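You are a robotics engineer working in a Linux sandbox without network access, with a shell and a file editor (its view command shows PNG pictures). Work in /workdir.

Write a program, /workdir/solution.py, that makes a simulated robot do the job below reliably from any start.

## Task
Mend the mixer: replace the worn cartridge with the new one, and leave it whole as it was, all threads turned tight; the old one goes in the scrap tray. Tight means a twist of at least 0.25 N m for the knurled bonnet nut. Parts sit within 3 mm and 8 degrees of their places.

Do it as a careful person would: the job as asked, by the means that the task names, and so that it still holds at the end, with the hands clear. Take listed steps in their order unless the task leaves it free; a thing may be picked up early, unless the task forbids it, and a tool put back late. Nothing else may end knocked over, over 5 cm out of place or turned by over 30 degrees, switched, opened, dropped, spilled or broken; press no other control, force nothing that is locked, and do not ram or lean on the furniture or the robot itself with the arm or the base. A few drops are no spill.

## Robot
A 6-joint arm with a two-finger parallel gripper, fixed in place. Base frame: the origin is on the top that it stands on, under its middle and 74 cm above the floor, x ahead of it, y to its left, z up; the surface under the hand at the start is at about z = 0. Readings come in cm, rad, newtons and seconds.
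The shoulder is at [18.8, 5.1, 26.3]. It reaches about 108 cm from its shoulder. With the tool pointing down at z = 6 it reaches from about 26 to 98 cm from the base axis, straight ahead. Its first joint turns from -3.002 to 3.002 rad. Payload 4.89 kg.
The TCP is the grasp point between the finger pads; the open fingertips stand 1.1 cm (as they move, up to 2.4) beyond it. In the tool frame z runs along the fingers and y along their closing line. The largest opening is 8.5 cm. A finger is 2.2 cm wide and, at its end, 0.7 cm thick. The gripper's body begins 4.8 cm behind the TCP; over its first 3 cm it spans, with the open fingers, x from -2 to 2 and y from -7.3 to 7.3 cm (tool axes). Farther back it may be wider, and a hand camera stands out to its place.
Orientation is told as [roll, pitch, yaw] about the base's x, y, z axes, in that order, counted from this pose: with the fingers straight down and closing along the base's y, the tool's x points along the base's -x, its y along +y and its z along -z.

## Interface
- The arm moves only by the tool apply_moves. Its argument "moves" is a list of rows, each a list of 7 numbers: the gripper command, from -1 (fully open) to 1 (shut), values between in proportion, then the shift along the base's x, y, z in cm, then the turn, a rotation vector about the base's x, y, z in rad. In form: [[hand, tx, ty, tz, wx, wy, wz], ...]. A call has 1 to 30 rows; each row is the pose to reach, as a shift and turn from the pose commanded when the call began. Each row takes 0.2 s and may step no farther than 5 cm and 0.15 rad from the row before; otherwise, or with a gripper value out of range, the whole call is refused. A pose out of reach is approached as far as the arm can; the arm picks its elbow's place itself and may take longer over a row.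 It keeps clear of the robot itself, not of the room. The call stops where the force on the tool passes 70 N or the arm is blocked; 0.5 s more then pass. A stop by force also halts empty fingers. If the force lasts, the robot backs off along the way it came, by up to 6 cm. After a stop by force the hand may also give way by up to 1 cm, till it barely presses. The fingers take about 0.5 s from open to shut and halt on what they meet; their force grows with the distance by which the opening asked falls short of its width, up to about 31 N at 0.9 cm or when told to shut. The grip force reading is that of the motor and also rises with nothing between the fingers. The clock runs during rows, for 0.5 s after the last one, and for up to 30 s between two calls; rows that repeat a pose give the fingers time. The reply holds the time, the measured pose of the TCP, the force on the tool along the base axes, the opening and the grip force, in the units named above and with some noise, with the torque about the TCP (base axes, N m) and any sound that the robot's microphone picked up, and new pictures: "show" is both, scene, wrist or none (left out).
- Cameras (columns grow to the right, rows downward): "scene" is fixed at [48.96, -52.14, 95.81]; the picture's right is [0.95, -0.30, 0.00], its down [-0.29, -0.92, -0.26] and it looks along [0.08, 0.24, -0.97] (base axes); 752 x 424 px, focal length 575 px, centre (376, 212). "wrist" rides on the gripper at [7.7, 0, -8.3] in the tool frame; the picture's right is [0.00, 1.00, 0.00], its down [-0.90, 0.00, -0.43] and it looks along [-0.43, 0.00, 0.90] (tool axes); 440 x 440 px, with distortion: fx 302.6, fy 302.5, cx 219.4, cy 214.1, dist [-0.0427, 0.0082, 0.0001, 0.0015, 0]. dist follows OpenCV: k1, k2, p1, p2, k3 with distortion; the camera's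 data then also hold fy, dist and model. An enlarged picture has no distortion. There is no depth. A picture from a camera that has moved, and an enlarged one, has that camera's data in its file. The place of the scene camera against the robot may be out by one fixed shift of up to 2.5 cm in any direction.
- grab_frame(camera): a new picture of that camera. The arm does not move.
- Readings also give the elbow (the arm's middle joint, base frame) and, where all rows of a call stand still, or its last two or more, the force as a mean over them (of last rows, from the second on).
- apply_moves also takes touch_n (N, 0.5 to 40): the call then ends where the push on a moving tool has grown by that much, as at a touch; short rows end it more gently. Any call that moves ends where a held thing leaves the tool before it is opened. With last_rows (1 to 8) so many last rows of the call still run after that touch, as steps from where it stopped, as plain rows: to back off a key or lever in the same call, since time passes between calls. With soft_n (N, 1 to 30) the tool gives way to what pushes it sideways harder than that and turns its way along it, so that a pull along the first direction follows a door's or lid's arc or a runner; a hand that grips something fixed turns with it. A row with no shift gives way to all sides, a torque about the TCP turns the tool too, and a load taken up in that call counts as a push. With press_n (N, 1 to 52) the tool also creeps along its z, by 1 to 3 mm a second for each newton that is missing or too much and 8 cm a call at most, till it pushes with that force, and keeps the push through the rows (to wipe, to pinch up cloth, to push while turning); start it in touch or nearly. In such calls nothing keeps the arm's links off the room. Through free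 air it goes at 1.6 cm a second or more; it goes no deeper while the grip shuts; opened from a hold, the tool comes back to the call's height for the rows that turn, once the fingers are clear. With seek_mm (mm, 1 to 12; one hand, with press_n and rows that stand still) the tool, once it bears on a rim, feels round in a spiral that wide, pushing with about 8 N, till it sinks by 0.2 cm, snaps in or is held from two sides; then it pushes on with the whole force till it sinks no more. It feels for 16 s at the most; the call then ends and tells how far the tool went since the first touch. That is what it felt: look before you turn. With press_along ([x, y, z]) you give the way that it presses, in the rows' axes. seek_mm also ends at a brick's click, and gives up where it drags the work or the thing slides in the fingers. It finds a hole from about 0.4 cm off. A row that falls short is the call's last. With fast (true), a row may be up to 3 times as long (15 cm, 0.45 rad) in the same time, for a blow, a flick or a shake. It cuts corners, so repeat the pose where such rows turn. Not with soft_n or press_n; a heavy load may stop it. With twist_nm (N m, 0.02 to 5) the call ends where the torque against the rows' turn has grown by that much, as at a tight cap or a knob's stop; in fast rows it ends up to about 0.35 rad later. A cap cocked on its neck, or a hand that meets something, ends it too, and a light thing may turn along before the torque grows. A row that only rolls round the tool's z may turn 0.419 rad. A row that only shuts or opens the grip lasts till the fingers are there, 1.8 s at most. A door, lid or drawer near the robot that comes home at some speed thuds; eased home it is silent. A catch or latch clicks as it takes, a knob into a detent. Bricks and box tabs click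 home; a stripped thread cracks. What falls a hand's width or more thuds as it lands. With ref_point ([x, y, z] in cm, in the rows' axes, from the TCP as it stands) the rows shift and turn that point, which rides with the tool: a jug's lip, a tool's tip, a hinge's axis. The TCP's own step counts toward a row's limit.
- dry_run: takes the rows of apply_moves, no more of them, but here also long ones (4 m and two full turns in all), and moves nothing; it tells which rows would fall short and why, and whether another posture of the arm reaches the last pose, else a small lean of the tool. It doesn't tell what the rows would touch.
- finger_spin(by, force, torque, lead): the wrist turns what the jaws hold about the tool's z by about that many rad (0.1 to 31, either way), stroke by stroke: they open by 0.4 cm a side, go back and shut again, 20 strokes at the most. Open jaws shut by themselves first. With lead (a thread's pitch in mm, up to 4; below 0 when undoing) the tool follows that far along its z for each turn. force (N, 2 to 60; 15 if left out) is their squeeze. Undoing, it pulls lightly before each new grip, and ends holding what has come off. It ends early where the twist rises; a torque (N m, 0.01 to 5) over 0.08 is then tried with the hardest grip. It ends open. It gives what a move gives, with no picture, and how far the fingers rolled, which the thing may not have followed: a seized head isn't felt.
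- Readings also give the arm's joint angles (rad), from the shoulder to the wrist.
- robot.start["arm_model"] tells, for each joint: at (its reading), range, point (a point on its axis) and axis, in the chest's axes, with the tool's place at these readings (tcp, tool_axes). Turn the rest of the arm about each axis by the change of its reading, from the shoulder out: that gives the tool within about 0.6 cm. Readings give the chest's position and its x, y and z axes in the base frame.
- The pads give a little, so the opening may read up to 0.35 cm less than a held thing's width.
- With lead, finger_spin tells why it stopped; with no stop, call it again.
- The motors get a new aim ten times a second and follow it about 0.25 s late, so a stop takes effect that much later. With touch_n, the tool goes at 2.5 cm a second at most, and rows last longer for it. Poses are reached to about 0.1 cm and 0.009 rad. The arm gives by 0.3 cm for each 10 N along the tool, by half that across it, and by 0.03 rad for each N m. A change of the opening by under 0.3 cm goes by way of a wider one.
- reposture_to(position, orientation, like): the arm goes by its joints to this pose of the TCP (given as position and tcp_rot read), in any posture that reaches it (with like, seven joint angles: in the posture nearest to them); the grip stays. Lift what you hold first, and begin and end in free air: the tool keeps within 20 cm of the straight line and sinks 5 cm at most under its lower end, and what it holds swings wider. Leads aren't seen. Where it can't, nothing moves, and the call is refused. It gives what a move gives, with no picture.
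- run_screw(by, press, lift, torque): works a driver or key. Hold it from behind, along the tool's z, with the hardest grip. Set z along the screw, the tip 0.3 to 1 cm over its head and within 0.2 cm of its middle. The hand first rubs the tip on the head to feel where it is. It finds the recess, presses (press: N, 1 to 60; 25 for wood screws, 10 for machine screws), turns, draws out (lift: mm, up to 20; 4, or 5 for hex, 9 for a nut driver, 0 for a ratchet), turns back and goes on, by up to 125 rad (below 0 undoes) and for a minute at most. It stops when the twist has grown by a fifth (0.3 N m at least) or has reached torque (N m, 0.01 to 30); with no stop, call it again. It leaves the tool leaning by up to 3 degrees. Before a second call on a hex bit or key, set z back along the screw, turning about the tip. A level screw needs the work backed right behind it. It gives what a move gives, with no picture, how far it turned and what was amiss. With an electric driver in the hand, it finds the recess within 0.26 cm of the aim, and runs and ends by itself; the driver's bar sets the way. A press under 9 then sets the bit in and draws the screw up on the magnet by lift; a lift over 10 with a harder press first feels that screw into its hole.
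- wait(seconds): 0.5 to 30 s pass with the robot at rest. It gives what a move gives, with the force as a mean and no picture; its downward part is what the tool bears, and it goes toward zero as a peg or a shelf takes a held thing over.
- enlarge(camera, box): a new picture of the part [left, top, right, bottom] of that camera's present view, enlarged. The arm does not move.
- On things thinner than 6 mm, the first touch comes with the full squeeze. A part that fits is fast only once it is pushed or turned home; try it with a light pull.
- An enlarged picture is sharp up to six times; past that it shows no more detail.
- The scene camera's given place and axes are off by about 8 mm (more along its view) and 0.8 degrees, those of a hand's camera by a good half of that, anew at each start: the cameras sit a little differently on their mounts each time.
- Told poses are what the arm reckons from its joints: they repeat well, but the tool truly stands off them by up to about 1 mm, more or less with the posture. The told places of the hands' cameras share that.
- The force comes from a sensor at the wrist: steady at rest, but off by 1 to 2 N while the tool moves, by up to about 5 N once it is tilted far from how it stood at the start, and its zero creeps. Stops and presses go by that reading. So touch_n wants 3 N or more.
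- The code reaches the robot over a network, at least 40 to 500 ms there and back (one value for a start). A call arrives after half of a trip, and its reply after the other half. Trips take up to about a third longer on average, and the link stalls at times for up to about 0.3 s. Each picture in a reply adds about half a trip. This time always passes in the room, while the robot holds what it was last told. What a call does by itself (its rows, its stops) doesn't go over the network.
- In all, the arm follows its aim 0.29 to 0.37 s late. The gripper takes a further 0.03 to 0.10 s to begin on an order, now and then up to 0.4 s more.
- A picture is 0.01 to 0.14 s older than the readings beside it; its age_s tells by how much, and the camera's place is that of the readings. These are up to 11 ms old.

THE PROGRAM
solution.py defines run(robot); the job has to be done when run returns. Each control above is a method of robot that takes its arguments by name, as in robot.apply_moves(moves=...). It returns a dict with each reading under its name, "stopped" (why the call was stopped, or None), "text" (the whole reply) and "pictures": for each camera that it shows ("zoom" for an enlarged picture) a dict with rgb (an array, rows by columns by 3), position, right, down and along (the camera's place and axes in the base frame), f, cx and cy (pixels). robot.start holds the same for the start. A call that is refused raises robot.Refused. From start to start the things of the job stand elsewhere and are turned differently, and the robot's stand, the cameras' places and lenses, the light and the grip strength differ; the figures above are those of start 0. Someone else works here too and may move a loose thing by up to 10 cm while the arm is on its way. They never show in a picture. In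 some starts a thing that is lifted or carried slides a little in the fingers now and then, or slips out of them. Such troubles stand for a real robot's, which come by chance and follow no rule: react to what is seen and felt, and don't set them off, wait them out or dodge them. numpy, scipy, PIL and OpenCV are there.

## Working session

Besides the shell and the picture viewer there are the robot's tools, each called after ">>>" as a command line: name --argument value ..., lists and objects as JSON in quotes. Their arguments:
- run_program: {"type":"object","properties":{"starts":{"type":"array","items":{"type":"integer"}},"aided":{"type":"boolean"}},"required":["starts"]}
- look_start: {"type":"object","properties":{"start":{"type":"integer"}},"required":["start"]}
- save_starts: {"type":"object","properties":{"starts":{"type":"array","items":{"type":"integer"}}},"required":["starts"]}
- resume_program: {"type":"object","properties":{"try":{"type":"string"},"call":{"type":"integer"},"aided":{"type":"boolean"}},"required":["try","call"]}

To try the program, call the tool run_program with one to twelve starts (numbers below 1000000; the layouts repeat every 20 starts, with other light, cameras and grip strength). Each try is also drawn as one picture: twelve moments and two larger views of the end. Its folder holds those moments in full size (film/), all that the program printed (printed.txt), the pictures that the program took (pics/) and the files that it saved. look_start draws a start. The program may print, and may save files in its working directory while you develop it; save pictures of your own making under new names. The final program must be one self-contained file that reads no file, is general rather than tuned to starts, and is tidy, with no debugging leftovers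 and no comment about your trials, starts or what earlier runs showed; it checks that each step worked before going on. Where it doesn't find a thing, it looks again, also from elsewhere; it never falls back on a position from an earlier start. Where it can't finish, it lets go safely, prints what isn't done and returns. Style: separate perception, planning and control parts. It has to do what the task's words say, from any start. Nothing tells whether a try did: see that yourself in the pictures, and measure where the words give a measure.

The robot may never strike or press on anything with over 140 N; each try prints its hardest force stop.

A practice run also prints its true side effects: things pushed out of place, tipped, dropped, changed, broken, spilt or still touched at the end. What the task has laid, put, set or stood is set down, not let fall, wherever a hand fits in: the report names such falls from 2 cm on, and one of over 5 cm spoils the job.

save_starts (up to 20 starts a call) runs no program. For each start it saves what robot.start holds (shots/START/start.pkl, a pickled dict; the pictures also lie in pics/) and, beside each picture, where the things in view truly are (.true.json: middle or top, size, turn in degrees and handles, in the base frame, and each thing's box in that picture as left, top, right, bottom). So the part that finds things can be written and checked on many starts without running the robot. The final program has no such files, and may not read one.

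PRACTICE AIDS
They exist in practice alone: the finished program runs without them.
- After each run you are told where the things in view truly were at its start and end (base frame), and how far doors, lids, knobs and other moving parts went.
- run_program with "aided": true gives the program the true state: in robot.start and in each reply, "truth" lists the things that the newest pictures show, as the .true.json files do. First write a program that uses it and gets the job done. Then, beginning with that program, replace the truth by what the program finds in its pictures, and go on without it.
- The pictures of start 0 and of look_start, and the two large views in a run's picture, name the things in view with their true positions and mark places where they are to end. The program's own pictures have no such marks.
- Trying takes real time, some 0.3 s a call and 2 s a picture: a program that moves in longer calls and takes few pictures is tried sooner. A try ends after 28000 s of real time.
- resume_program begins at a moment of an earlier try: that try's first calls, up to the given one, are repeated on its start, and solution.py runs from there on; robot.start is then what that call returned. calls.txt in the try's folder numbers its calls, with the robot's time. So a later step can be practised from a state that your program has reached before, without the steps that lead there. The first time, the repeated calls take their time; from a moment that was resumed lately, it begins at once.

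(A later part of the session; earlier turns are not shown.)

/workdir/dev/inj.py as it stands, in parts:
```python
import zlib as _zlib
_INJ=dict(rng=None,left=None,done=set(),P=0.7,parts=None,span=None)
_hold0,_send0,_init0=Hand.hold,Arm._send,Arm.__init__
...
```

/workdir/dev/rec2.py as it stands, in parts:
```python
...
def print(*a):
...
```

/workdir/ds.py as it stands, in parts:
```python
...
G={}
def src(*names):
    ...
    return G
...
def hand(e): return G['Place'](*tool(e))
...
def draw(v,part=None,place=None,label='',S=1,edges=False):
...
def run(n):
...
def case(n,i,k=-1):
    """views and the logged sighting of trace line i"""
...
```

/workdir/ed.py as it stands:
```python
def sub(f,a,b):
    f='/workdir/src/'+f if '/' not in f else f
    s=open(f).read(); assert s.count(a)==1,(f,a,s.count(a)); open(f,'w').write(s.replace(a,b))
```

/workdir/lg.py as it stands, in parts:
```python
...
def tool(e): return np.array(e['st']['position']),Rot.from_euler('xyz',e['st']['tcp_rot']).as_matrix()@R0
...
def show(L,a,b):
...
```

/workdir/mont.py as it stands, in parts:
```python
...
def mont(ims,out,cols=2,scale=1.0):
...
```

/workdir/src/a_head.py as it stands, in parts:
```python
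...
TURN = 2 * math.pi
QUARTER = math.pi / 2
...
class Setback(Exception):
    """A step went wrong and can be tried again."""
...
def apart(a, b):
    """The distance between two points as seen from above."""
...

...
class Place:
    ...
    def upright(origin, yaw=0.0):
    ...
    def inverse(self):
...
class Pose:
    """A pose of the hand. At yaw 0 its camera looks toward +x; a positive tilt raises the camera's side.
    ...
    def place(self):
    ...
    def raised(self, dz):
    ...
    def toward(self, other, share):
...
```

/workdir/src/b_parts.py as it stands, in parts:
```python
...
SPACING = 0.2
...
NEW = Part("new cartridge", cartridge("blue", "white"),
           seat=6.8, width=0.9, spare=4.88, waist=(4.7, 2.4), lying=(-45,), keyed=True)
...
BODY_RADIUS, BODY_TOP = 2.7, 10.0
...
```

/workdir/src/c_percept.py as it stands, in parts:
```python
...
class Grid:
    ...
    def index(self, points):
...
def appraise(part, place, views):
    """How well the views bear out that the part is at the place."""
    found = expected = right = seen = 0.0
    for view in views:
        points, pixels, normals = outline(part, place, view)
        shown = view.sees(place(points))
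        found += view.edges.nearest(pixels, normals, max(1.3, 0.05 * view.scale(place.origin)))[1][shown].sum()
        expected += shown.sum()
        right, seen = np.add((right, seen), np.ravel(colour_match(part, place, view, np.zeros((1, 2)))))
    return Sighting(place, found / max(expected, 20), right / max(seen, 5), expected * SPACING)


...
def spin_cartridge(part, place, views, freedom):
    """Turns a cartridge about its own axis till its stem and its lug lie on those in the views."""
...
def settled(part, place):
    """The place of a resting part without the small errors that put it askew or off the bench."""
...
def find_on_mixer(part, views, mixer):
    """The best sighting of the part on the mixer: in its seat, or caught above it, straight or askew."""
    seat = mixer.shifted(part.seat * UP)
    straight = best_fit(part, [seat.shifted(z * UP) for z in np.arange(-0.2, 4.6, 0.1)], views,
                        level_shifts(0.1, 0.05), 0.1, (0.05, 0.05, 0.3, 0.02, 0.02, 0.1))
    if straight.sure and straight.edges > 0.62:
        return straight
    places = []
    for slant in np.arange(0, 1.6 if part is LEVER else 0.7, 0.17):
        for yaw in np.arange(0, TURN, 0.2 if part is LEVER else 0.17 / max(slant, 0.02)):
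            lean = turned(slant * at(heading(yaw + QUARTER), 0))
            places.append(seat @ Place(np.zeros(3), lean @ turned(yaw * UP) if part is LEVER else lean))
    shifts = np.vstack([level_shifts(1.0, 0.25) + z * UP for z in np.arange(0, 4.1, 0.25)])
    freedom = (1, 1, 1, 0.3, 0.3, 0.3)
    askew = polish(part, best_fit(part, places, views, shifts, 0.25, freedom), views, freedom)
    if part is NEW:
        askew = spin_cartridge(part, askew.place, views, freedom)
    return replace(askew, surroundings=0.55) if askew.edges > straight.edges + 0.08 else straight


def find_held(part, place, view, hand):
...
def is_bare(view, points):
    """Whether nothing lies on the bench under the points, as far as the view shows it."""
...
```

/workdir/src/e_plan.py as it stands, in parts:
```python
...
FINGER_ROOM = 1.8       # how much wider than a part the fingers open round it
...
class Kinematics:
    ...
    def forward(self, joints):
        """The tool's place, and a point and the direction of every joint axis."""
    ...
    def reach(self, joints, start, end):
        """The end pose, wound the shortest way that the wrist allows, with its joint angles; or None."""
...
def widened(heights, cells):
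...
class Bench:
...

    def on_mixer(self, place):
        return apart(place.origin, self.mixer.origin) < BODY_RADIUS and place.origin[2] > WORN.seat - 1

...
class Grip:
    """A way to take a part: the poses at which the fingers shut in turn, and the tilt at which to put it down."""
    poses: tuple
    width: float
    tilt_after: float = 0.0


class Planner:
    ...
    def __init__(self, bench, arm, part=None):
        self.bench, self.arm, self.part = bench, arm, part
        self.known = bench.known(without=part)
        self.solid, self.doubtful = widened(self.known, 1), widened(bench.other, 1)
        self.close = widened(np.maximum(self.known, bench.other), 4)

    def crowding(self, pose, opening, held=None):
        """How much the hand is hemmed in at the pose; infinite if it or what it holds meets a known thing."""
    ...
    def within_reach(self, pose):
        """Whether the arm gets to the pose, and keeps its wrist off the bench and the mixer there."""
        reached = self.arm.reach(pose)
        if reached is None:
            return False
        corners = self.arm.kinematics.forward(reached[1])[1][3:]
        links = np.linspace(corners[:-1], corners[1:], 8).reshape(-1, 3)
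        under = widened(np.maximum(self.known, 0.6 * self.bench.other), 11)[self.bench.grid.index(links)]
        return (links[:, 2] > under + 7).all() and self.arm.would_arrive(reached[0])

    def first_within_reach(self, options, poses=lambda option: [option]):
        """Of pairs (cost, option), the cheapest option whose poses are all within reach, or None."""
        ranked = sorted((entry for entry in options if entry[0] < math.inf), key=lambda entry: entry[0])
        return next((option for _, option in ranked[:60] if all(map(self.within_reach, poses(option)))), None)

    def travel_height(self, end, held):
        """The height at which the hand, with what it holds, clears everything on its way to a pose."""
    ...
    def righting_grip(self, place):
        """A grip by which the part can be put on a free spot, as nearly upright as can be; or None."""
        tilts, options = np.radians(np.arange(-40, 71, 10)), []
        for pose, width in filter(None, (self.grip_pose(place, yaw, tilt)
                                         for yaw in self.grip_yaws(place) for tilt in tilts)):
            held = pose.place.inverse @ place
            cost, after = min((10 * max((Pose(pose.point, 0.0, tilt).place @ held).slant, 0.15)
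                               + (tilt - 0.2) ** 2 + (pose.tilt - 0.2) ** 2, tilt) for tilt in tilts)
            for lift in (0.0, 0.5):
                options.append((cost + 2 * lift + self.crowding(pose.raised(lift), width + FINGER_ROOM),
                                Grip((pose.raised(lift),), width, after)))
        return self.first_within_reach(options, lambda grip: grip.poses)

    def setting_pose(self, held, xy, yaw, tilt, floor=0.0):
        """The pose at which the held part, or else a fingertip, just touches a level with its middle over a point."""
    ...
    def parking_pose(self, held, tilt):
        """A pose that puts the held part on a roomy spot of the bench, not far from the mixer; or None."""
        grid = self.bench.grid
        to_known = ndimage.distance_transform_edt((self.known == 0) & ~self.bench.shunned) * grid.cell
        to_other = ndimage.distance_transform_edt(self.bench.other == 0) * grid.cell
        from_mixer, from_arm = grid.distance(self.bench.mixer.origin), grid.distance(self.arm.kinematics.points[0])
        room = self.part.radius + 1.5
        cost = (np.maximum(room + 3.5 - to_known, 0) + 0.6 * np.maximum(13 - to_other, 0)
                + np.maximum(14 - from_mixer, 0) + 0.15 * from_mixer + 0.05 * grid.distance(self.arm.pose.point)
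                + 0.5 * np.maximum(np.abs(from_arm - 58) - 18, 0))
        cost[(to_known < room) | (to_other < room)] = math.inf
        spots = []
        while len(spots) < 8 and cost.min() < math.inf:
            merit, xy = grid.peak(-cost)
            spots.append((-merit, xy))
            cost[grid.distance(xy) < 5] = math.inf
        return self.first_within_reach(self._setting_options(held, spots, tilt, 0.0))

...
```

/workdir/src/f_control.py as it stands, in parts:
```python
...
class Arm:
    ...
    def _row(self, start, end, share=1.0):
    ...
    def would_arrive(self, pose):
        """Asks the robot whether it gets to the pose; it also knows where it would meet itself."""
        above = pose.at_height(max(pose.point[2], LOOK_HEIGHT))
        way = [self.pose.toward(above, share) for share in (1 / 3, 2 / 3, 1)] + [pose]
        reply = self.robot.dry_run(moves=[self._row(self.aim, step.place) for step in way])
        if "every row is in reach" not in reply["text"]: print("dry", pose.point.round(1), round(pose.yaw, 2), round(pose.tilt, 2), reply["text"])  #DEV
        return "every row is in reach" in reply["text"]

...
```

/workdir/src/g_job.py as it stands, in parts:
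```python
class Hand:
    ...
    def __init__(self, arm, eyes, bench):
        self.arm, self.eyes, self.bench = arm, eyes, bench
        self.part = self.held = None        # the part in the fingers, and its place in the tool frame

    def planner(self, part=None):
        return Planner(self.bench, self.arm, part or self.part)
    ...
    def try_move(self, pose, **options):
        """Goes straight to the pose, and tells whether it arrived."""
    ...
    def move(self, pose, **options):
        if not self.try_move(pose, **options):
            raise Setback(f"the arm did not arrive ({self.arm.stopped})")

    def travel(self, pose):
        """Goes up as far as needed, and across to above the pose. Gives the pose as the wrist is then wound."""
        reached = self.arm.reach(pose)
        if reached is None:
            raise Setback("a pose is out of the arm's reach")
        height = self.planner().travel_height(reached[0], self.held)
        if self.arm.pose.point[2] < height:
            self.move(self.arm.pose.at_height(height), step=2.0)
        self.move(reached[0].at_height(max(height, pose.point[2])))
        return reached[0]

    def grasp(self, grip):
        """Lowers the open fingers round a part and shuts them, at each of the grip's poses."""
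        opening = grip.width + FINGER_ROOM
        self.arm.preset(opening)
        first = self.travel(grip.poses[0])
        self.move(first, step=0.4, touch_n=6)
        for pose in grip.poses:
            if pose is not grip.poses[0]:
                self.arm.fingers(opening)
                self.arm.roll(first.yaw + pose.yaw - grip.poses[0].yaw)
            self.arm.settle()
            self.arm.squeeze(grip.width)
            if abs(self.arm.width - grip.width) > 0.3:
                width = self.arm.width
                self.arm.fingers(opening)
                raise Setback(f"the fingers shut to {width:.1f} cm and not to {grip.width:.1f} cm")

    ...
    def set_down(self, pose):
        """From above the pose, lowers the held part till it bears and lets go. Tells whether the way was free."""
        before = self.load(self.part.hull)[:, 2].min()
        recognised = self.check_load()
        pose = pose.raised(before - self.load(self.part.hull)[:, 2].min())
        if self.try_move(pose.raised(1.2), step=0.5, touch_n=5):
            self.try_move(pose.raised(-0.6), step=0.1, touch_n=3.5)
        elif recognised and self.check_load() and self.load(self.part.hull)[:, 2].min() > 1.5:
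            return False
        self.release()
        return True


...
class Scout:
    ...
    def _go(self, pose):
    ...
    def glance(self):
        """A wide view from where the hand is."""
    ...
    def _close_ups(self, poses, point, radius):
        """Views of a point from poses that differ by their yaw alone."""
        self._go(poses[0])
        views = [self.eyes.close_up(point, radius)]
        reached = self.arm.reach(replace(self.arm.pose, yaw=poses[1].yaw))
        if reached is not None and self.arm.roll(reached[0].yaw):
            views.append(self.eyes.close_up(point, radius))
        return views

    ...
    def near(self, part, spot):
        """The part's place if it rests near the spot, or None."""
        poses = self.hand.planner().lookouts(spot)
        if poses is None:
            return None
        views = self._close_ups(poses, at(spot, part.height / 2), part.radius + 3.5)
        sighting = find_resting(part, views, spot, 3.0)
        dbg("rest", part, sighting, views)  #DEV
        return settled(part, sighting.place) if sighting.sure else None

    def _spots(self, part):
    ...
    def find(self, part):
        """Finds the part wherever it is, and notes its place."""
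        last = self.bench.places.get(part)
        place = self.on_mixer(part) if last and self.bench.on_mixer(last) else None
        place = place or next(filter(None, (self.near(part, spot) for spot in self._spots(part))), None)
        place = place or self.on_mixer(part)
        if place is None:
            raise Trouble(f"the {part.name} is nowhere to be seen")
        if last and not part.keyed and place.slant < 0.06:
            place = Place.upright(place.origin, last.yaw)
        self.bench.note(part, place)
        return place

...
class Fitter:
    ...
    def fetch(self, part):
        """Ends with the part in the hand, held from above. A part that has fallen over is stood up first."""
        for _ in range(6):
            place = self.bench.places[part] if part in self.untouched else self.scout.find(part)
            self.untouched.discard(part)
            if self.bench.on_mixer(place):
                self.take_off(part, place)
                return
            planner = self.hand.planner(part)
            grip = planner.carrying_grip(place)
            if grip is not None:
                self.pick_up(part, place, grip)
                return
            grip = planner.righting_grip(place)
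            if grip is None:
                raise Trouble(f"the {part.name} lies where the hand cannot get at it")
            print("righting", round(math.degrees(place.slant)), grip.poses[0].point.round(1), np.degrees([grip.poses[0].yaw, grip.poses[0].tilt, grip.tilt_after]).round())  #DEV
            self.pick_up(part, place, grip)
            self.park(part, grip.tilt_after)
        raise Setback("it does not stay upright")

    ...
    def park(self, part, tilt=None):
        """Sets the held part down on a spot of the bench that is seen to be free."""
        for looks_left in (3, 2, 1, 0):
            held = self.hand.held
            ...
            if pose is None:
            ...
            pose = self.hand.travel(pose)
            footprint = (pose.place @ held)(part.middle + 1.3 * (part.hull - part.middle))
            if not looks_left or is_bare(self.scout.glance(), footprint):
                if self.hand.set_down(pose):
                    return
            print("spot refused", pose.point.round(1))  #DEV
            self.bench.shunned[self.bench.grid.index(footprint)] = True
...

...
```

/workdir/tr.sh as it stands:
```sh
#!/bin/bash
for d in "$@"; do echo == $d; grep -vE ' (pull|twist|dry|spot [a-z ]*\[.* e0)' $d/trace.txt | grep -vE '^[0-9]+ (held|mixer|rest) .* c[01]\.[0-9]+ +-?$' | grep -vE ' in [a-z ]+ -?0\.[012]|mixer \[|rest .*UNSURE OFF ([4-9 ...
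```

```bash
cd /workdir && python - <<'E'
from ed import sub
sub('c_percept.py','''    if straight.sure and straight.edges > 0.62:
        return straight
    places = []
''','''    freedom = (1, 1, 1, 0.3, 0.3, 0.3)
    if part is NEW and straight.place.origin[2] > part.seat + 0.4:
        straight = spin_cartridge(part, straight.place, views, freedom)
    if straight.sure and straight.edges > 0.62:
        return straight
    places = []
''')
sub('c_percept.py','''    freedom = (1, 1, 1, 0.3, 0.3, 0.3)
    askew =''','''    askew =''')
sub('c_percept.py','right / max(seen, 5), expected * SPACING)','(right + 2) / (seen + 3), expected * SPACING)')
sub('f_control.py','''        way = [self.pose.toward(above, share) for share in (1 / 3, 2 / 3, 1)] + [pose]
        reply = self.robot.dry_run(moves=[self._row(self.aim, step.place) for step in way])
''','''        rows, turn = [self._row(self.aim, step.place) for step in (above, pose)], pose.yaw - self.pose.yaw
        for row in rows:
            if abs(turn) > 2 and row[6] * turn < 0:     # the wrist takes the long way round
                row[4:] = [value * (1 - TURN / math.hypot(*row[4:])) for value in row[4:]]
        reply = self.robot.dry_run(moves=rows)
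''')
sub('e_plan.py','''        self.close = widened(np.maximum(self.known, bench.other), 4)
''','''        self.close = widened(np.maximum(self.known, bench.other), 4)
        self.under_wrist = widened(np.maximum(self.known, 0.6 * bench.other), 11)
''')
sub('e_plan.py','''        under = widened(np.maximum(self.known, 0.6 * self.bench.other), 11)[self.bench.grid.index(links)]
        return (links[:, 2] > under + 7).all() and self.arm.would_arrive(reached[0])
''','''        clear = (links[:, 2] > self.under_wrist[self.bench.grid.index(links)] + 7).all()
        return clear and self.arm.would_arrive(reached[0])
''')
sub('e_plan.py','ranked[:60]','ranked')
sub('e_plan.py','''        """A grip by which the part can be put on a free spot, as nearly upright as can be; or None."""
        tilts, options = np.radians(np.arange(-40, 71, 10)), []
''','''        """A grip by which the part can be stood on a free spot, or else laid there on its side; or None."""
        tilts, options = np.radians(np.arange(-40, 71, 10)), []

        def awkwardness(held, tilt):
            after = Pose(np.zeros(3), 0.0, tilt).place @ held
            poised = after(self.part.middle)[2] - after(self.part.hull)[:, 2].min()
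            askew = max(after.slant, 0.15) if after.slant < 0.45 else 1.2 + abs(after.slant - QUARTER)
            return 10 * askew + poised + (tilt - 0.2) ** 2

''')
sub('e_plan.py','''            cost, after = min((10 * max((Pose(pose.point, 0.0, tilt).place @ held).slant, 0.15)
                               + (tilt - 0.2) ** 2 + (pose.tilt - 0.2) ** 2, tilt) for tilt in tilts)
            for lift in (0.0, 0.5):
                options.append((cost + 2 * lift + self.crowding(pose.raised(lift), width + FINGER_ROOM),
                                Grip((pose.raised(lift),), width, after)))
''','''            cost, tilt_after = min((awkwardness(held, tilt) + (pose.tilt - 0.2) ** 2, tilt) for tilt in tilts)
            for lift, room in ((0.0, FINGER_ROOM), (0.5, FINGER_ROOM), (0.0, 0.7), (0.5, 0.7)):
                options.append((cost + 2 * lift - 3 * room + self.crowding(pose.raised(lift), width + room),
                                Grip((pose.raised(lift),), width, room, tilt_after)))
''')
sub('e_plan.py','''    width: float
    tilt_after: float = 0.0
''','''    width: float
    room: float = FINGER_ROOM
    tilt_after: float = 0.0
''')
sub('e_plan.py','while len(spots) < 8 and','while len(spots) < 12 and')
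sub('g_job.py','''        opening = grip.width + FINGER_ROOM
''','''        opening = grip.width + grip.room
''')
sub('g_job.py','''        self.move(first, step=0.4, touch_n=6)
''','''        if not any(self.try_move(first, step=0.4, touch_n=push) for push in (6, 4)):
            raise Setback("the fingers met something on their way down")
''')
sub('g_job.py','''        self.part = self.held = None        # the part in the fingers, and its place in the tool frame
''','''        self.part = self.held = None        # the part in the fingers, and its place in the tool frame
        self.headroom = 0.0                 # grows whenever a move is stopped
''')
sub('g_job.py','''        if not self.try_move(pose, **options):
            raise Setback(f"the arm''','''        if not self.try_move(pose, **options):
            self.headroom = min(self.headroom + 4, 12)
            raise Setback(f"the arm''')
sub('g_job.py','''travel_height(reached[0], self.held)
''','''travel_height(reached[0], self.held) + self.headroom
''')
sub('g_job.py','''        if self.try_move(pose.raised(1.2), step=0.5, touch_n=5):
''','''        if recognised and self.arm.pose.point[2] > pose.point[2] + 5:
            self.move(pose.raised(4.0), step=1.5)
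        if self.try_move(pose.raised(1.2), step=0.5, touch_n=5):
''')
sub('g_job.py','''            if not looks_left or is_bare(self.scout.glance(), footprint):
                if self.hand.set_down(pose):
                    return
''','''            trusted = not looks_left or abs(pose.tilt) > 0.3
            if (trusted or is_bare(self.scout.glance(), footprint)) and self.hand.set_down(pose):
                return
''')
sub('g_job.py','''        place = self.on_mixer(part) if last and self.bench.on_mixer(last) else None
''','''        place = self.on_mixer(part) if last and self.bench.on_mixer(last, within=8.0) else None
''')
sub('e_plan.py','''    def on_mixer(self, place):
        return apart(place.origin, self.mixer.origin) < BODY_RADIUS and''','''    def on_mixer(self, place, within=BODY_RADIUS):
        return apart(place.origin, self.mixer.origin) < within and''')
sub('g_job.py','''            if self.bench.on_mixer(place):
''','''            if self.bench.on_mixer(place) and place.slant < 0.35:
''')
sub('g_job.py','''        return settled(part, sighting.place) if sighting.sure else None
''','''        possible = apart(sighting.place(part.middle), self.bench.mixer.origin) > BODY_RADIUS
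        return settled(part, sighting.place) if sighting.sure and possible else None
''')
sub('g_job.py','''        self._go(poses[0])
        views =''','''        self._go(poses[0])
        views =''')
E
sed -i 's/P=0.7,parts=None,span=None/P=0.8,parts=None,span=(1.0,9.0)/' dev/inj.py; ./build.sh dev dev/inj.py
```

```text
1892 solution.py
```

>>> run_program --starts '[51,41,50,60,62,63,64,65,66,67]' --aided true

```text
start 51: the program ran to its end; ended at 135 s after 83 calls; force stops 0; side effects: none; picture: runs/015_start51/film.png
truly, at the start (base frame, cm): new cartridge middle [62.4, -36.1, 3.3], turned -23.0 degrees; chrome dome middle [51.5, -27.7, 10.0], turned 10.0 degrees; mixer lever middle [52.0, -30.9, 12.8], turned 10.0 degrees; scrap tray top [73.0, -42.2, 0.4], turned -45.0 degrees; mixer leaflet middle [72.3, -17.8, 13.3], turned -45.0 degrees
truly, at the end (base frame, cm): new cartridge middle [62.4, -36.1, 3.3], turned -23.0 degrees; chrome dome middle [51.5, -27.7, 10.0], turned 10.0 degrees; mixer lever middle [34.5, -29.1, 1.5], turned -81.0 degrees; worn cartridge middle [51.5, -27.9, 10.1], turned 10.0 degrees; scrap tray top [73.0, -42.2, 0.4], turned -45.0 degrees; mixer leaflet middle [72.3, -17.8, 13.3], turned -45.0 degrees
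Stopped, since there is no free spot for the lever. Not done: take off the lever; take off cpu 31

start 41: the program ran to its end; ended at 200 s after 111 calls; force stops 0; side effects: none; picture: runs/015_start41/film.png
truly, at the start (base frame, cm): new cartridge middle [23.0, -72.1, 3.3], turned 137.0 degrees; chrome dome middle [26.8, -51.0, 10.0], turned -35.0 degrees; mixer lever middle [24.9, -53.7, 12.8], turned -35.0 degrees; scrap tray top [31.8, -76.5, 0.4], turned -90.0 degrees; yellow lock ring middle [30.3, -9.5, 0.7], turned -90.0 degrees; black float middle [38.3, -8.5, 2.2], turned -90.0 degrees
truly, at the end (base frame, cm): new cartridge middle [23.0, -72.1, 3.3], turned 137.0 degrees; chrome dome middle [26.8, -51.0, 10.0], turned -35.0 degrees; mixer lever middle [12.8, -41.9, 1.5], turned 158.0 degrees; worn cartridge middle [26.7, -51.1, 10.1], turned -35.0 degrees; scrap tray top [31.8, -76.5, 0.4], turned -90.0 degrees
Stopped, since there is no free spot for the lever. Not done: take off the lever; take off cpu 36

start 50: the program ran to its end; ended at 792 s after 464 calls; force stops 0; side effects: mx worn was dropped, not set down; picture: runs/015_start50/film.png
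truly, at the start (base frame, cm): new cartridge middle [61.8, -34.1, 3.3], turned -119.0 degrees; chrome dome middle [55.0, -17.1, 10.0], turned 10.0 degrees; mixer lever middle [55.6, -20.3, 12.8], turned 10.0 degrees; scrap tray top [72.4, -27.2, 0.4], turned -113.0 degrees; fill valve leaflet middle [44.3, 33.0, 13.3], turned -45.0 degrees; black float middle [33.1, 21.1, 2.2], turned -45.0 degrees
truly, at the end (base frame, cm): chrome dome middle [55.0, -17.1, 10.0], turned 11.0 degrees; mixer lever middle [55.5, -20.3, 12.8], turned 9.0 degrees; worn cartridge middle [72.3, -27.1, 3.7], turned 10.0 degrees; scrap tray top [72.4, -27.2, 0.4], turned -113.0 degrees; mixer leaflet middle [81.6, -5.5, 13.3], turned -34.0 degrees; scrap tray middle [72.4, -27.2, 1.3], turned -113.0 degrees
The mixer is mended. cpu 64

start 60: the program ran to its end; ended at 803 s after 355 calls; force stops 0; side effects: none; picture: runs/015_start60/film.png
truly, at the start (base frame, cm): new cartridge middle [48.0, -21.9, 3.3], turned -80.0 degrees; chrome dome middle [55.0, -31.3, 10.0], turned 10.0 degrees; mixer lever middle [55.6, -34.5, 12.8], turned 10.0 degrees; scrap tray top [75.0, -40.5, 0.4], turned 24.0 degrees; fill valve leaflet middle [44.3, 18.8, 13.3], turned -45.0 degrees; mixer leaflet middle [77.5, -11.6, 13.3], turned -46.0 degrees; black float middle [33.1, 6.9, 2.2], turned -45.0 degrees
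truly, at the end (base frame, cm): new cartridge middle [48.0, -21.9, 3.3], turned -80.0 degrees; knurled bonnet nut middle [64.0, -48.8, 0.8], turned 107.0 degrees; chrome dome middle [47.6, -43.7, 1.2], turned 48.0 degrees; mixer lever middle [38.5, -32.8, 1.3], turned 7.0 degrees; worn cartridge middle [55.4, -29.6, 11.7], turned -8.0 degrees; scrap tray top [75.0, -40.5, 0.4], turned 24.0 degrees; mixer leaflet middle [77.5, -11.6, 13.3], turned -46.0 degrees; scrap tray middle [75.0, -40.5, 1.3], turned 24.0 degrees
Stopped, since the worn cartridge is nowhere to be seen. Not done: put the worn cartridge  cpu 200

start 62: the program ran to its end; ended at 1005 s after 499 calls; force stops 0; side effects: none; picture: runs/015_start62/film.png
truly, at the start (base frame, cm): new cartridge middle [53.2, -23.6, 3.3], turned -84.0 degrees; chrome dome middle [44.4, -13.6, 10.0], turned 10.0 degrees; mixer lever middle [45.0, -16.8, 12.8], turned 10.0 degrees; scrap tray top [67.8, -23.3, 0.4], turned 139.0 degrees; fill valve leaflet middle [33.7, 36.5, 13.3], turned -45.0 degrees; mixer leaflet middle [66.0, 4.9, 13.3], turned -39.0 degrees
truly, at the end (base frame, cm): chrome dome middle [44.4, -13.6, 10.0], turned -124.0 degrees; mixer lever middle [45.0, -16.8, 12.8], turned 10.0 degrees; worn cartridge middle [67.9, -23.4, 3.7], turned 11.0 degrees; scrap tray top [67.8, -23.3, 0.4], turned 139.0 degrees; mixer leaflet middle [66.0, 4.9, 13.3], turned -39.0 degrees; scrap tray middle [67.8, -23.3, 1.3], turned 139.0 degrees
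The mixer is mended. cpu 50

start 63: the program ran to its end; ended at 720 s after 441 calls; force stops 1, the hardest at 95 N; side effects: none; picture: runs/015_start63/film.png
truly, at the start (base frame, cm): new cartridge middle [10.0, -31.3, 3.3], turned -26.0 degrees; chrome dome middle [26.8, -36.0, 10.0], turned -35.0 degrees; mixer lever middle [24.9, -38.7, 12.8], turned -35.0 degrees; scrap tray top [38.4, -39.4, 0.4], turned 81.0 degrees
truly, at the end (base frame, cm): new cartridge middle [6.6, -37.3, 2.0], turned -27.0 degrees; chrome dome middle [35.7, -25.1, 1.2], turned -35.0 degrees; worn cartridge middle [38.4, -39.3, 3.7], turned -24.0 degrees; scrap tray top [38.4, -39.4, 0.4], turned 81.0 degrees
Stopped, since too many setbacks with the new cartridge. Not done: fit the new cartridge;  cpu 200

start 64: the program ran to its end; ended at 305 s after 134 calls; force stops 0; side effects: none; picture: runs/015_start64/film.png
truly, at the start (base frame, cm): new cartridge middle [54.8, -22.8, 3.3], turned -162.0 degrees; chrome dome middle [44.4, -27.7, 10.0], turned 10.0 degrees; mixer lever middle [45.0, -30.9, 12.8], turned 10.0 degrees; scrap tray top [59.8, -36.9, 0.4], turned 153.0 degrees
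truly, at the end (base frame, cm): new cartridge middle [54.8, -22.8, 3.3], turned -162.0 degrees; chrome dome middle [44.4, -27.7, 10.0], turned 10.0 degrees; mixer lever middle [36.5, -46.2, 1.5], turned -9.0 degrees; worn cartridge middle [44.4, -27.9, 10.1], turned 10.0 degrees; scrap tray top [59.8, -36.9, 0.4], turned 153.0 degrees; scrap tray middle [59.8, -36.9, 1.3], turned 153.0 degrees
Stopped, since there is no free spot for the lever. Not done: take off the lever; take off cpu 77

start 65: the program ran to its end; ended at 740 s after 436 calls; force stops 0; side effects: none; picture: runs/015_start65/film.png
truly, at the start (base frame, cm): new cartridge middle [59.0, -19.5, 3.3], turned 88.0 degrees; chrome dome middle [47.9, -10.0, 10.0], turned 10.0 degrees; mixer lever middle [48.5, -13.2, 12.8], turned 10.0 degrees; scrap tray top [69.5, -24.5, 0.4], turned -45.0 degrees
truly, at the end (base frame, cm): chrome dome middle [47.9, -10.0, 10.0], turned 10.0 degrees; mixer lever middle [48.5, -13.2, 12.8], turned 10.0 degrees; worn cartridge middle [69.5, -24.6, 3.7], turned 10.0 degrees; scrap tray top [69.5, -24.5, 0.4], turned -45.0 degrees; mixer leaflet middle [79.3, -3.9, 13.3], turned -60.0 degrees; scrap tray middle [69.5, -24.5, 1.3], turned -45.0 degrees
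The mixer is mended. cpu 44

start 66: the program ran to its end; ended at 732 s after 445 calls; force stops 0; side effects: none; picture: runs/015_start66/film.png
truly, at the start (base frame, cm): new cartridge middle [57.8, -32.7, 3.3], turned -174.0 degrees; chrome dome middle [47.9, -24.2, 10.0], turned 10.0 degrees; mixer lever middle [48.5, -27.4, 12.8], turned 10.0 degrees; scrap tray top [69.5, -38.7, 0.4], turned -45.0 degrees; mixer leaflet middle [67.8, -8.0, 13.3], turned -47.0 degrees
truly, at the end (base frame, cm): chrome dome middle [47.9, -24.2, 10.0], turned 10.0 degrees; mixer lever middle [48.5, -27.4, 12.8], turned 9.0 degrees; worn cartridge middle [69.5, -38.8, 3.7], turned 10.0 degrees; scrap tray top [69.5, -38.7, 0.4], turned -45.0 degrees; mixer leaflet middle [67.8, -8.0, 13.3], turned -47.0 degrees; scrap tray middle [69.5, -38.7, 1.3], turned -45.0 degrees
The mixer is mended. cpu 66

start 67: the program ran to its end; ended at 845 s after 464 calls; force stops 0; side effects: none; picture: runs/015_start67/film.png
truly, at the start (base frame, cm): new cartridge middle [63.5, -15.8, 3.3], turned -74.0 degrees; chrome dome middle [55.0, -24.2, 10.0], turned 10.0 degrees; mixer lever middle [55.6, -27.4, 12.8], turned 10.0 degrees; scrap tray top [69.1, -30.8, 0.4], turned 4.0 degrees
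truly, at the end (base frame, cm): chrome dome middle [55.0, -24.2, 10.0], turned 10.0 degrees; mixer lever middle [55.5, -27.4, 12.8], turned 9.0 degrees; worn cartridge middle [69.1, -30.7, 3.7], turned 10.0 degrees; scrap tray top [69.1, -30.8, 0.4], turned 4.0 degrees; scrap tray middle [69.1, -30.8, 1.3], turned 4.0 degrees; mixer leaflet middle [80.3, -7.6, 13.3], turned -41.0 degrees
The mixer is mended. cpu 43
```

```bash
cd /workdir; ./tr.sh runs/015_start{51,41,60,63,64} | grep -v 'Stopped'; grep -h dry runs/015_start{51,41,64}/trace.txt | cut -c1-170 | awk 'NR%6==1' | head -20; grep -c dry runs/015*/trace.txt
```

```text
== runs/015_start51
36 inj lever [ 45.9 -28. 18.9] 5.6
37 lever: it slipped .
43 mixer lever [ 51.9 -26.71 11.52] yaw -131.5 sl 59.6 e0.23 c0.94 UNSURE OFF 9.9 true [45.5, -24.6, 1.7] tilt 90
49 rest lever [ 48.12 -30.97 1.98] yaw 100.3 sl 91.3 e0.33 c0.81 UNSURE OFF 3.6 true [45.5, -24.6, 1.7] tilt 90
64 righting 90 [ 45.3 -21.4 3.3] [ 11. -20. 70.]
== runs/015_start41
39 inj lever [ 26.8 -51. 18.9] 0.1
40 lever: it slipped .
46 mixer lever [ 27.76 -51.7 11.49] yaw 149.4 sl 58.1 e0.33 c0.95 UNSURE OFF 17.8 true [36.0, -62.0, 1.3] tilt 180
70 righting 179 [ 33.3 -60. 3.5] [ 39. -30. 60.]
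94 righting 91 [ 15.4 -44. 3.5] [250. -20. 70.]
== runs/015_start60
38 inj lever [ 55. -31.2 18.8] 0.0
39 lever: it slipped .
45 mixer lever [ 55.51 -31.6 13.3 ] yaw -81.3 sl 75.3 e0.52 c0.97 UNSURE 
129 righting 74 [ 55.8 -33. 14.2] [-74. 50. -20.]
175 inj dome [ 52. -36.2 18.7] 5.8
176 dome: it slipped .
237 inj nut [ 55. -31.2 18.6] 0.0
238 nut: it slipped .
275 inj worn cartridge [ 55. -31.2 18.8] 0.1
276 worn cartridge: it slipped .
281 mixer worn [ 55.18 -31.34 7.12] yaw -83.9 sl 7.2 e0.34 c0.93 UNSURE OFF 2.3 true [55.4, -29.6, 11.7] tilt 68
354 mixer worn [ 55.1 -31.28 7.04] yaw -79.5 sl 0.1 e0.28 c0.95 UNSURE OFF 2.3 true [55.4, -29.6, 11.7] tilt 68
== runs/015_start63
58 inj dome [ 26.8 -36. 18.7] 0.0
59 dome: it slipped .
125 inj nut [ 26.8 -36. 18.7] 0.0
126 nut: it slipped .
133 mixer nut [ 26.83 -35.88 10.11] yaw -124.9 sl 0.1 e0.50 c0.69 UNSURE OFF 0.1 true [26.8, -35.9, 10.9] tilt 12
245 inj worn cartridge [ 26.8 -36. 20.7] 0.0
246 worn cartridge: it slipped .
260 held worn [-0.04 -0.03 6.11] yaw -125.1 sl 0.6 e0.60 c0.98 OFF 0.5 true [38.4, -39.4, 19.7] tilt 4
263 held worn [-0.04 0.01 6.1 ] yaw -125.3 sl 0.7 e0.57 c0.98 OFF 0.5 true [38.4, -39.3, 19.8] tilt 4
300 inj new cartridge [ 10. -31.1 14.5] 17.5
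301 new cartridge: it slipped .
322 new cartridge: it slipped .
329 rest new c [ 6.64 -37.35 1.9 ] yaw -41.0 sl 91.9 e0.36 c0.59 UNSURE OFF 3.3 true [6.6, -37.3, 2.0] tilt 82
392 new cartridge: the arm did not arrive (stopped in row 22: the force on the tool passed its limit at 95 N (the readings are fro
400 rest new c [ 6.59 -37.34 1.87] yaw -114.8 sl 91.7 e0.37 c0.61 UNSURE OFF 3.2 true [6.6, -37.3, 2.0] tilt 82
402 new cartridge: the arm did not arrive (fell short).
410 rest new c [ 6.53 -37.38 2.01] yaw -34.5 sl 92.6 e0.37 c0.55 UNSURE OFF 3.2 true [6.6, -37.3, 2.0] tilt 82
431 new cartridge: the arm did not arrive (fell short).
440 new cartridge: the arm did not arrive (fell short).
== runs/015_start64
35 inj lever [ 44.4 -27.7 18.9] 0.0
36 lever: it slipped .
42 mixer lever [ 45.53 -28.35 11.66] yaw 168.2 sl 59.8 e0.28 c0.94 UNSURE OFF 21.9 true [26.8, -15.4, 1.5] tilt 90
68 righting 90 [ 30.1 -15.7 3.3] [-103. 20. 20.]
74 lever: the fingers met something on their way down.
83 righting 90 [ 30.1 -15.7 3.3] [ 79. -20. 70.]
87 lever: the fingers met something on their way down.
97 righting 91 [ 30.1 -15.8 3.3] [ 81. -20. 70.]
101 lever: the fingers met something on their way down.
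111 righting 90 [ 30. -15.8 3.3] [ 82. -20. 70.]
125 spot refused [ 31.8 -32.7 3.3]
runs/015_start41/trace.txt:0
runs/015_start50/trace.txt:0
runs/015_start51/trace.txt:0
runs/015_start60/trace.txt:0
runs/015_start62/trace.txt:0
runs/015_start63/trace.txt:42
runs/015_start64/trace.txt:0
runs/015_start65/trace.txt:0
runs/015_start66/trace.txt:0
runs/015_start67/trace.txt:0
```

```bash
cd /workdir && python - <<'E'
from ds import *
src('a-g')
L=run('015_start51'); show(L,66,76)
L=run('015_start41'); show(L,97,104)
L=run('015_start64'); show(L,72,74); show(L,86,87); show(L,114,128)
L=run('015_start63'); show(L,318,322); show(L,388,393); show(L,400,402)
def mp(n):
    S=run(n)[0]['state']; m=np.dstack([np.clip(S['known']*40+(S['known']>0)*80,0,255),np.clip(S['known']*40,0,255),np.clip(S['other']*8+(S['other']>0)*40,0,255)]).astype(np.uint8)[::-1,::-1]
    m=cv2.resize(m,(440,440),interpolation=0); cv2.putText(m,n,(4,14),0,.5,(0,255,255),1); return m
ims=[mp('015_start'+n) for n in ('51','41','64','63')]
for n,i in (('60',45),('60',281),('63',133),('63',329)):
    p,pl,vs=case('015_start'+n,i); ims+=[draw(v,p,pl,'%s:%d'%(n,i)) for v in vs]
mont(ims,'v/a.png',4)
E
```

```text
66 try_move/glide/_send t 111.2 p 45.34 -21.39 3.27 r -0.003 -0.349 0.189 F 0.7 0.2 0.6 M -0.02 0.05 -0.02 w 5.64  
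67 fetch/pick_up/grasp t 112.2 p 45.27 -21.29 3.31 r 0.005 -0.352 0.195 F 0.7 0.4 0.4 M -0.02 0.06 -0.02 w 5.64  
68 fetch/pick_up/grasp t 113.2 p 45.29 -21.3 3.31 r -0.004 -0.349 0.188 F 0.5 -0.3 0.6 M 0.02 0.04 -0.01 w 5.64  
69 fetch/pick_up/grasp t 114.1 p 45.36 -21.43 3.3 r -0.004 -0.349 0.188 F -0.1 0.0 -0.1 M 0.01 -0.01 -0.03 w 5.64  
70 squeeze/fingers/_send t 115.2 p 45.36 -21.44 3.32 r -0.004 -0.349 0.188 F 0.21 -0.25 0.85 M 0.0 0.02 -0.06 w 3.83  
71 try_move/glide/_send t 116.5 p 45.34 -21.42 4.76 r -0.004 -0.349 0.188 F 0.3 0.0 -1.2 M 0.01 0.02 -0.05 w 3.83  
72 dry_run  <genexpr>/within_reach/would_arrive
73 try_move/glide/_send t 119.2 p 45.32 -21.39 13.53 r -0.004 -0.349 0.188 F 0.3 -0.3 -1.1 M 0.05 0.03 -0.03 w 3.83  
74 try_move/glide/_send t 120.9 p 35.35 -25.49 13.52 r 0.002 0.0 0.188 F 0.5 0.2 -1.4 M 0.0 0.07 0.0 w 3.83  
75 grab_frame  park/glance/wide
97 fetch/pick_up/grasp t 179.8 p 15.4 -44.05 3.46 r -0.002 -0.346 -1.922 F 0.2 0.5 1.0 M -0.06 0.0 -0.03 w 5.64  
98 fetch/pick_up/grasp t 180.9 p 15.5 -44.0 3.44 r -0.002 -0.346 -1.922 F -0.1 0.6 1.1 M -0.06 -0.04 -0.01 w 5.64  
99 squeeze/fingers/_send t 182.1 p 15.45 -43.93 3.49 r -0.004 -0.347 -1.931 F -0.3 -0.37 2.33 M -0.07 0.02 0.01 w 3.76  
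100 try_move/glide/_send t 183.6 p 15.47 -43.95 4.93 r -0.002 -0.346 -1.931 F 0.0 0.8 -0.7 M -0.12 -0.05 -0.02 w 3.76  
101 dry_run  <genexpr>/within_reach/would_arrive
102 try_move/glide/_send t 185.5 p 15.46 -43.95 6.47 r -0.002 -0.346 -1.931 F 0.2 0.2 -0.8 M -0.05 0.0 -0.04 w 3.76  
103 try_move/glide/_send t 187.0 p 15.39 -44.49 6.42 r -0.002 0.002 -1.931 F -0.2 0.2 -0.9 M -0.05 -0.03 -0.01 w 3.76  
72 try_move/glide/_send t 182.0 p 30.12 -15.71 3.68 r 0.004 0.347 -1.796 F -0.1 1.7 -0.4 M -0.21 0.02 -0.05 w 5.63  row 7: the force on the tool changed by 
73 try_move/glide/_send t 183.5 p 30.09 -15.66 3.48 r 0.004 0.347 -1.796 F 0.3 1.5 -0.8 M -0.19 0.06 -0.04 w 5.63  row 2: the force on the tool changed by 
86 try_move/glide/_send t 212.4 p 30.06 -15.76 3.4 r 0.002 -0.348 1.374 F -0.1 1.4 -1.1 M -0.19 0.02 -0.05 w 5.63  row 1: the force on the tool changed by 
114 try_move/glide/_send t 274.8 p 30.01 -15.76 3.45 r 0.002 -0.351 1.428 F 0.2 1.3 -0.9 M -0.15 0.05 -0.01 w 5.63  row 1: the force on the tool changed by 
115 try_move/glide/_send t 275.9 p 30.03 -15.75 3.32 r 0.002 -0.351 1.426 F 0.4 2.4 0.0 M -0.24 0.08 -0.03 w 5.63  
116 fetch/pick_up/grasp t 277.1 p 30.06 -15.84 3.31 r 0.002 -0.351 1.428 F 0.1 1.9 -0.5 M -0.21 0.05 -0.03 w 5.63  
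117 fetch/pick_up/grasp t 278.2 p 30.05 -15.83 3.32 r -0.005 -0.347 1.421 F 0.3 2.0 -0.8 M -0.23 0.06 -0.01 w 5.63  
118 fetch/pick_up/grasp t 279.4 p 30.05 -15.82 3.31 r -0.003 -0.347 1.421 F 0.7 1.7 -0.8 M -0.21 0.1 0.0 w 5.63  
119 squeeze/fingers/_send t 280.7 p 30.06 -15.79 3.22 r -0.003 -0.347 1.429 F 0.22 1.5 -0.58 M -0.14 0.04 0.0 w 3.76  
120 try_move/glide/_send t 282.2 p 30.08 -15.83 4.76 r -0.002 -0.349 1.429 F 0.4 1.3 -3.0 M -0.05 0.05 -0.03 w 3.76  
121 dry_run  <genexpr>/within_reach/would_arrive
122 try_move/glide/_send t 285.4 p 30.07 -15.81 9.17 r 0.002 -0.352 1.428 F 0.3 1.4 -2.5 M -0.13 0.02 -0.03 w 3.76  
123 try_move/glide/_send t 287.5 p 31.7 -32.66 9.16 r -0.002 0.0 1.427 F 0.2 1.1 -2.0 M -0.15 0.03 0.0 w 3.76  
124 grab_frame  park/glance/wide
125 dry_run  <genexpr>/within_reach/would_arrive
126 try_move/glide/_send t 290.6 p 40.26 -45.15 6.27 r 0.0 0.0 1.427 F 0.6 1.1 -1.5 M -0.17 0.09 -0.01 w 3.76  
127 grab_frame  park/glance/wide
318 squeeze/fingers/_send t 469.7 p 10.02 -31.18 7.22 r -0.002 0.007 -0.484 F 0.76 -0.02 0.55 M -0.02 0.1 0.0 w 0.88  
319 try_move/glide/_send t 471.0 p 10.03 -31.1 8.8 r -0.002 0.007 -0.484 F 0.6 0.0 -0.5 M -0.01 0.08 -0.01 w 0.88  
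320 try_move/glide/_send t 472.9 p 10.03 -31.05 20.27 r 0.002 0.005 -0.484 F 0.6 -0.3 0.0 M 0.04 0.09 0.0 w 0.0  
321 travel/move/try_move t 475.0 p 10.03 -31.07 20.25 r 0.004 0.005 -0.484 F 0.67 -0.26 -0.17 M 0.03 0.1 -0.01 w 0.0  
388 dry_run  <genexpr>/within_reach/would_arrive
389 dry_run  <genexpr>/within_reach/would_arrive
390 dry_run  <genexpr>/within_reach/would_arrive
391 try_move/glide/_send t 610.4 p 65.26 -48.04 31.33 r -0.053 -0.079 0.203 F 1.3 0.1 1.6 M -0.05 0.14 -0.01 w 8.52  row 22: the force on the tool passed it 
392 dry_run  <genexpr>/within_reach/would_arrive
400 try_move/glide/_send t 635.1 p 17.34 -35.41 32.78 r 0.023 0.066 1.386 F 0.9 0.8 0.2 M -0.12 0.13 0.01 w 8.52  
401 try_move/glide/_send t 636.0 p 17.71 -35.57 32.78 r 0.031 0.063 1.468 F 0.8 0.4 0.3 M -0.09 0.1 0.01 w 8.52  
```

View /workdir/v/a.png

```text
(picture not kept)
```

```bash
cd /workdir; grep -E '^(3[2-9]|4)[0-9]+ ' runs/015_start63/trace.txt | grep -v dry | cut -c1-110 | head -24; cat >> ds.py <<'E'
class FakeRobot:
    Refused=ValueError
    def __init__(s,L,i):
        s.start=dict(L[0]['reply']); s.start.update({k:v for k,v in L[i]['st'].items() if k!='pictures'})
    def dry_run(s,**k): return {'text':'every row is in reach'}
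def world(n,i):
    L=run(n); S=L[0]['state']; arm=G['Arm'](FakeRobot(L,i)); b=G['Bench'](G['Place'].upright(S['M'],S['psi'])); b.other=S['other'].copy()
    return arm,b
E
python - <<'E'
from ds import *
src('a-g'); G['print']=lambda *a:None
arm,b=world('015_start51',71); p,pl,vs=case('015_start51',63)
held=hand(run('015_start51')[70]).inverse@G['settled'](p,pl)
P=G['Planner'](b,arm,p)
for yaw in np.arange(-3,3.1,1):
    pose=P.setting_pose(held,np.array([35,-35.]),yaw,1.22); r=arm.reach(pose)
    print(pose.point.round(1),P.crowding(pose.raised(.2),5.6,held), r and arm.kinematics.forward(r[1])[1][3:,2].round(1), r and r[1].round(1))
print(arm.kinematics.points.round(1),arm.kinematics.tool.origin,arm.kinematics.limits)
E
```

```text
41 held lever [-0.11 -0.04  2.63] yaw -124.6 sl 0.7 e0.82 c0.95  
322 Setback with the new cartridge: it slipped out of the fingers.
329 rest new c [  6.64 -37.35   1.9 ] yaw -41.0 sl 91.9 e0.36 c0.59 UNSURE OFF 3.3 true [6.6, -37.3, 2.0] tilt
337 spot new cartridge [  7.3 -36. ] 0.62 e0.66 c0.96
345 spot new cartridge [ 28.8 -13. ] 0.27 e0.17 c0.76
345 spot new cartridge [-10.2 -86. ] 0.1 e0.50 c0.75
345 spot new cartridge [ 24.3 -13.5] 0.08 e0.21 c0.69
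345 spot new cartridge [ -6.7 -80.5] 0.08 e0.45 c0.67
345 spot new cartridge [-19.7  -8. ] 0.07 e0.45 c0.52
351 rest new c [ -7.26 -89.17  -0.  ] yaw 157.7 sl 0.4 e0.06 c0.68 UNSURE OFF 53.7 true [6.6, -37.3, 2.0] tilt
357 rest new c [-4.720e+00 -8.156e+01  1.000e-02] yaw -79.0 sl 1.2 e0.17 c0.68 UNSURE OFF 45.9 true [6.6, -37.
363 rest new c [ 24.52 -11.11   1.62] yaw 88.8 sl 87.5 e0.20 c0.50 UNSURE OFF 33.8 true [6.6, -37.3, 2.0] tilt
381 spot new cartridge [  7.3 -35.5] 0.57 e0.76 c0.89
389 spot new cartridge [ 28.8 -12.5] 0.16 e0.20 c0.58
389 spot new cartridge [28.8 -2.5] 0.15 e0.18 c0.65
389 spot new cartridge [ -8.2 -13. ] 0.07 e0.31 c0.62
389 spot new cartridge [ 76.8 -48.5] 0.06 e0.27 c0.71
389 spot new cartridge [ 24.3 -13. ] 0.05 e0.20 c0.58
392 Setback with the new cartridge: the arm did not arrive (stopped in row 22: the force on the tool passed it
392 spot new cartridge [ 10.8 -31.5] 0.36 e0.72 c0.79
400 rest new c [  6.59 -37.34   1.87] yaw -114.8 sl 91.7 e0.37 c0.61 UNSURE OFF 3.2 true [6.6, -37.3, 2.0] til
402 Setback with the new cartridge: the arm did not arrive (fell short).
402 spot new cartridge [ 10.8 -31.5] 0.36 e0.72 c0.79
410 rest new c [  6.53 -37.38   2.01] yaw -34.5 sl 92.6 e0.37 c0.55 UNSURE OFF 3.2 true [6.6, -37.3, 2.0] tilt
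[ 33.6 -38.3   1.9] 10.003906532193309 [56.1 17.  17.   6.8] [-1.8  0.8  0.   2.3  2.3  0.5  0.8]
[ 37.  -38.    1.9] 12.2956480566498 [51.3 19.3 19.4  6.7] [-1.4  0.9  0.   1.6  1.4  1.   0.2]
[ 38.6 -34.9   1.9] 0.0 [46.8 19.6 19.6  6.7] [-1.1  1.1  0.   1.3  1.1  1.6 -0. ]
[ 36.9 -31.9   1.9] inf [51.5 19.1 19.1  6.7] [-0.8  0.9  0.   1.6  1.4  2.3 -0.3]
[ 33.4 -31.8   1.9] 0.816227766016838 [46.9  8.4  8.4  6.7] [-0.6  1.1  0.   2.3  3.5  2.8 -1.8]
[ 31.4 -34.6   1.9] 0.316227766016838 None None
[ 32.7 -37.8   1.9] 6.227933594147267 [50.9 13.6 13.6  6.7] [-1.8  1.   0.   2.5  3.1  0.4  1.2]
[[  6.   -0.   26.3]
 [ 17.9   7.   26.3]
 [ 17.9   7.   26.3]
 [  7.4  -1.   68.8]
 [ 27.  -34.1  61.2]
 [ 37.9 -27.7  61.2]
 [ 43.  -36.3  51.2]] [ 42.98 -36.28  36.94] [[-2.96706  2.96706]
 [-1.65806  1.95477]
 [ 0.       0.     ]
 [ 0.03491  2.86234]
 [-1.15192  4.76475]
 [-2.96706  2.96706]
 [-3.05433  3.05433]]
```

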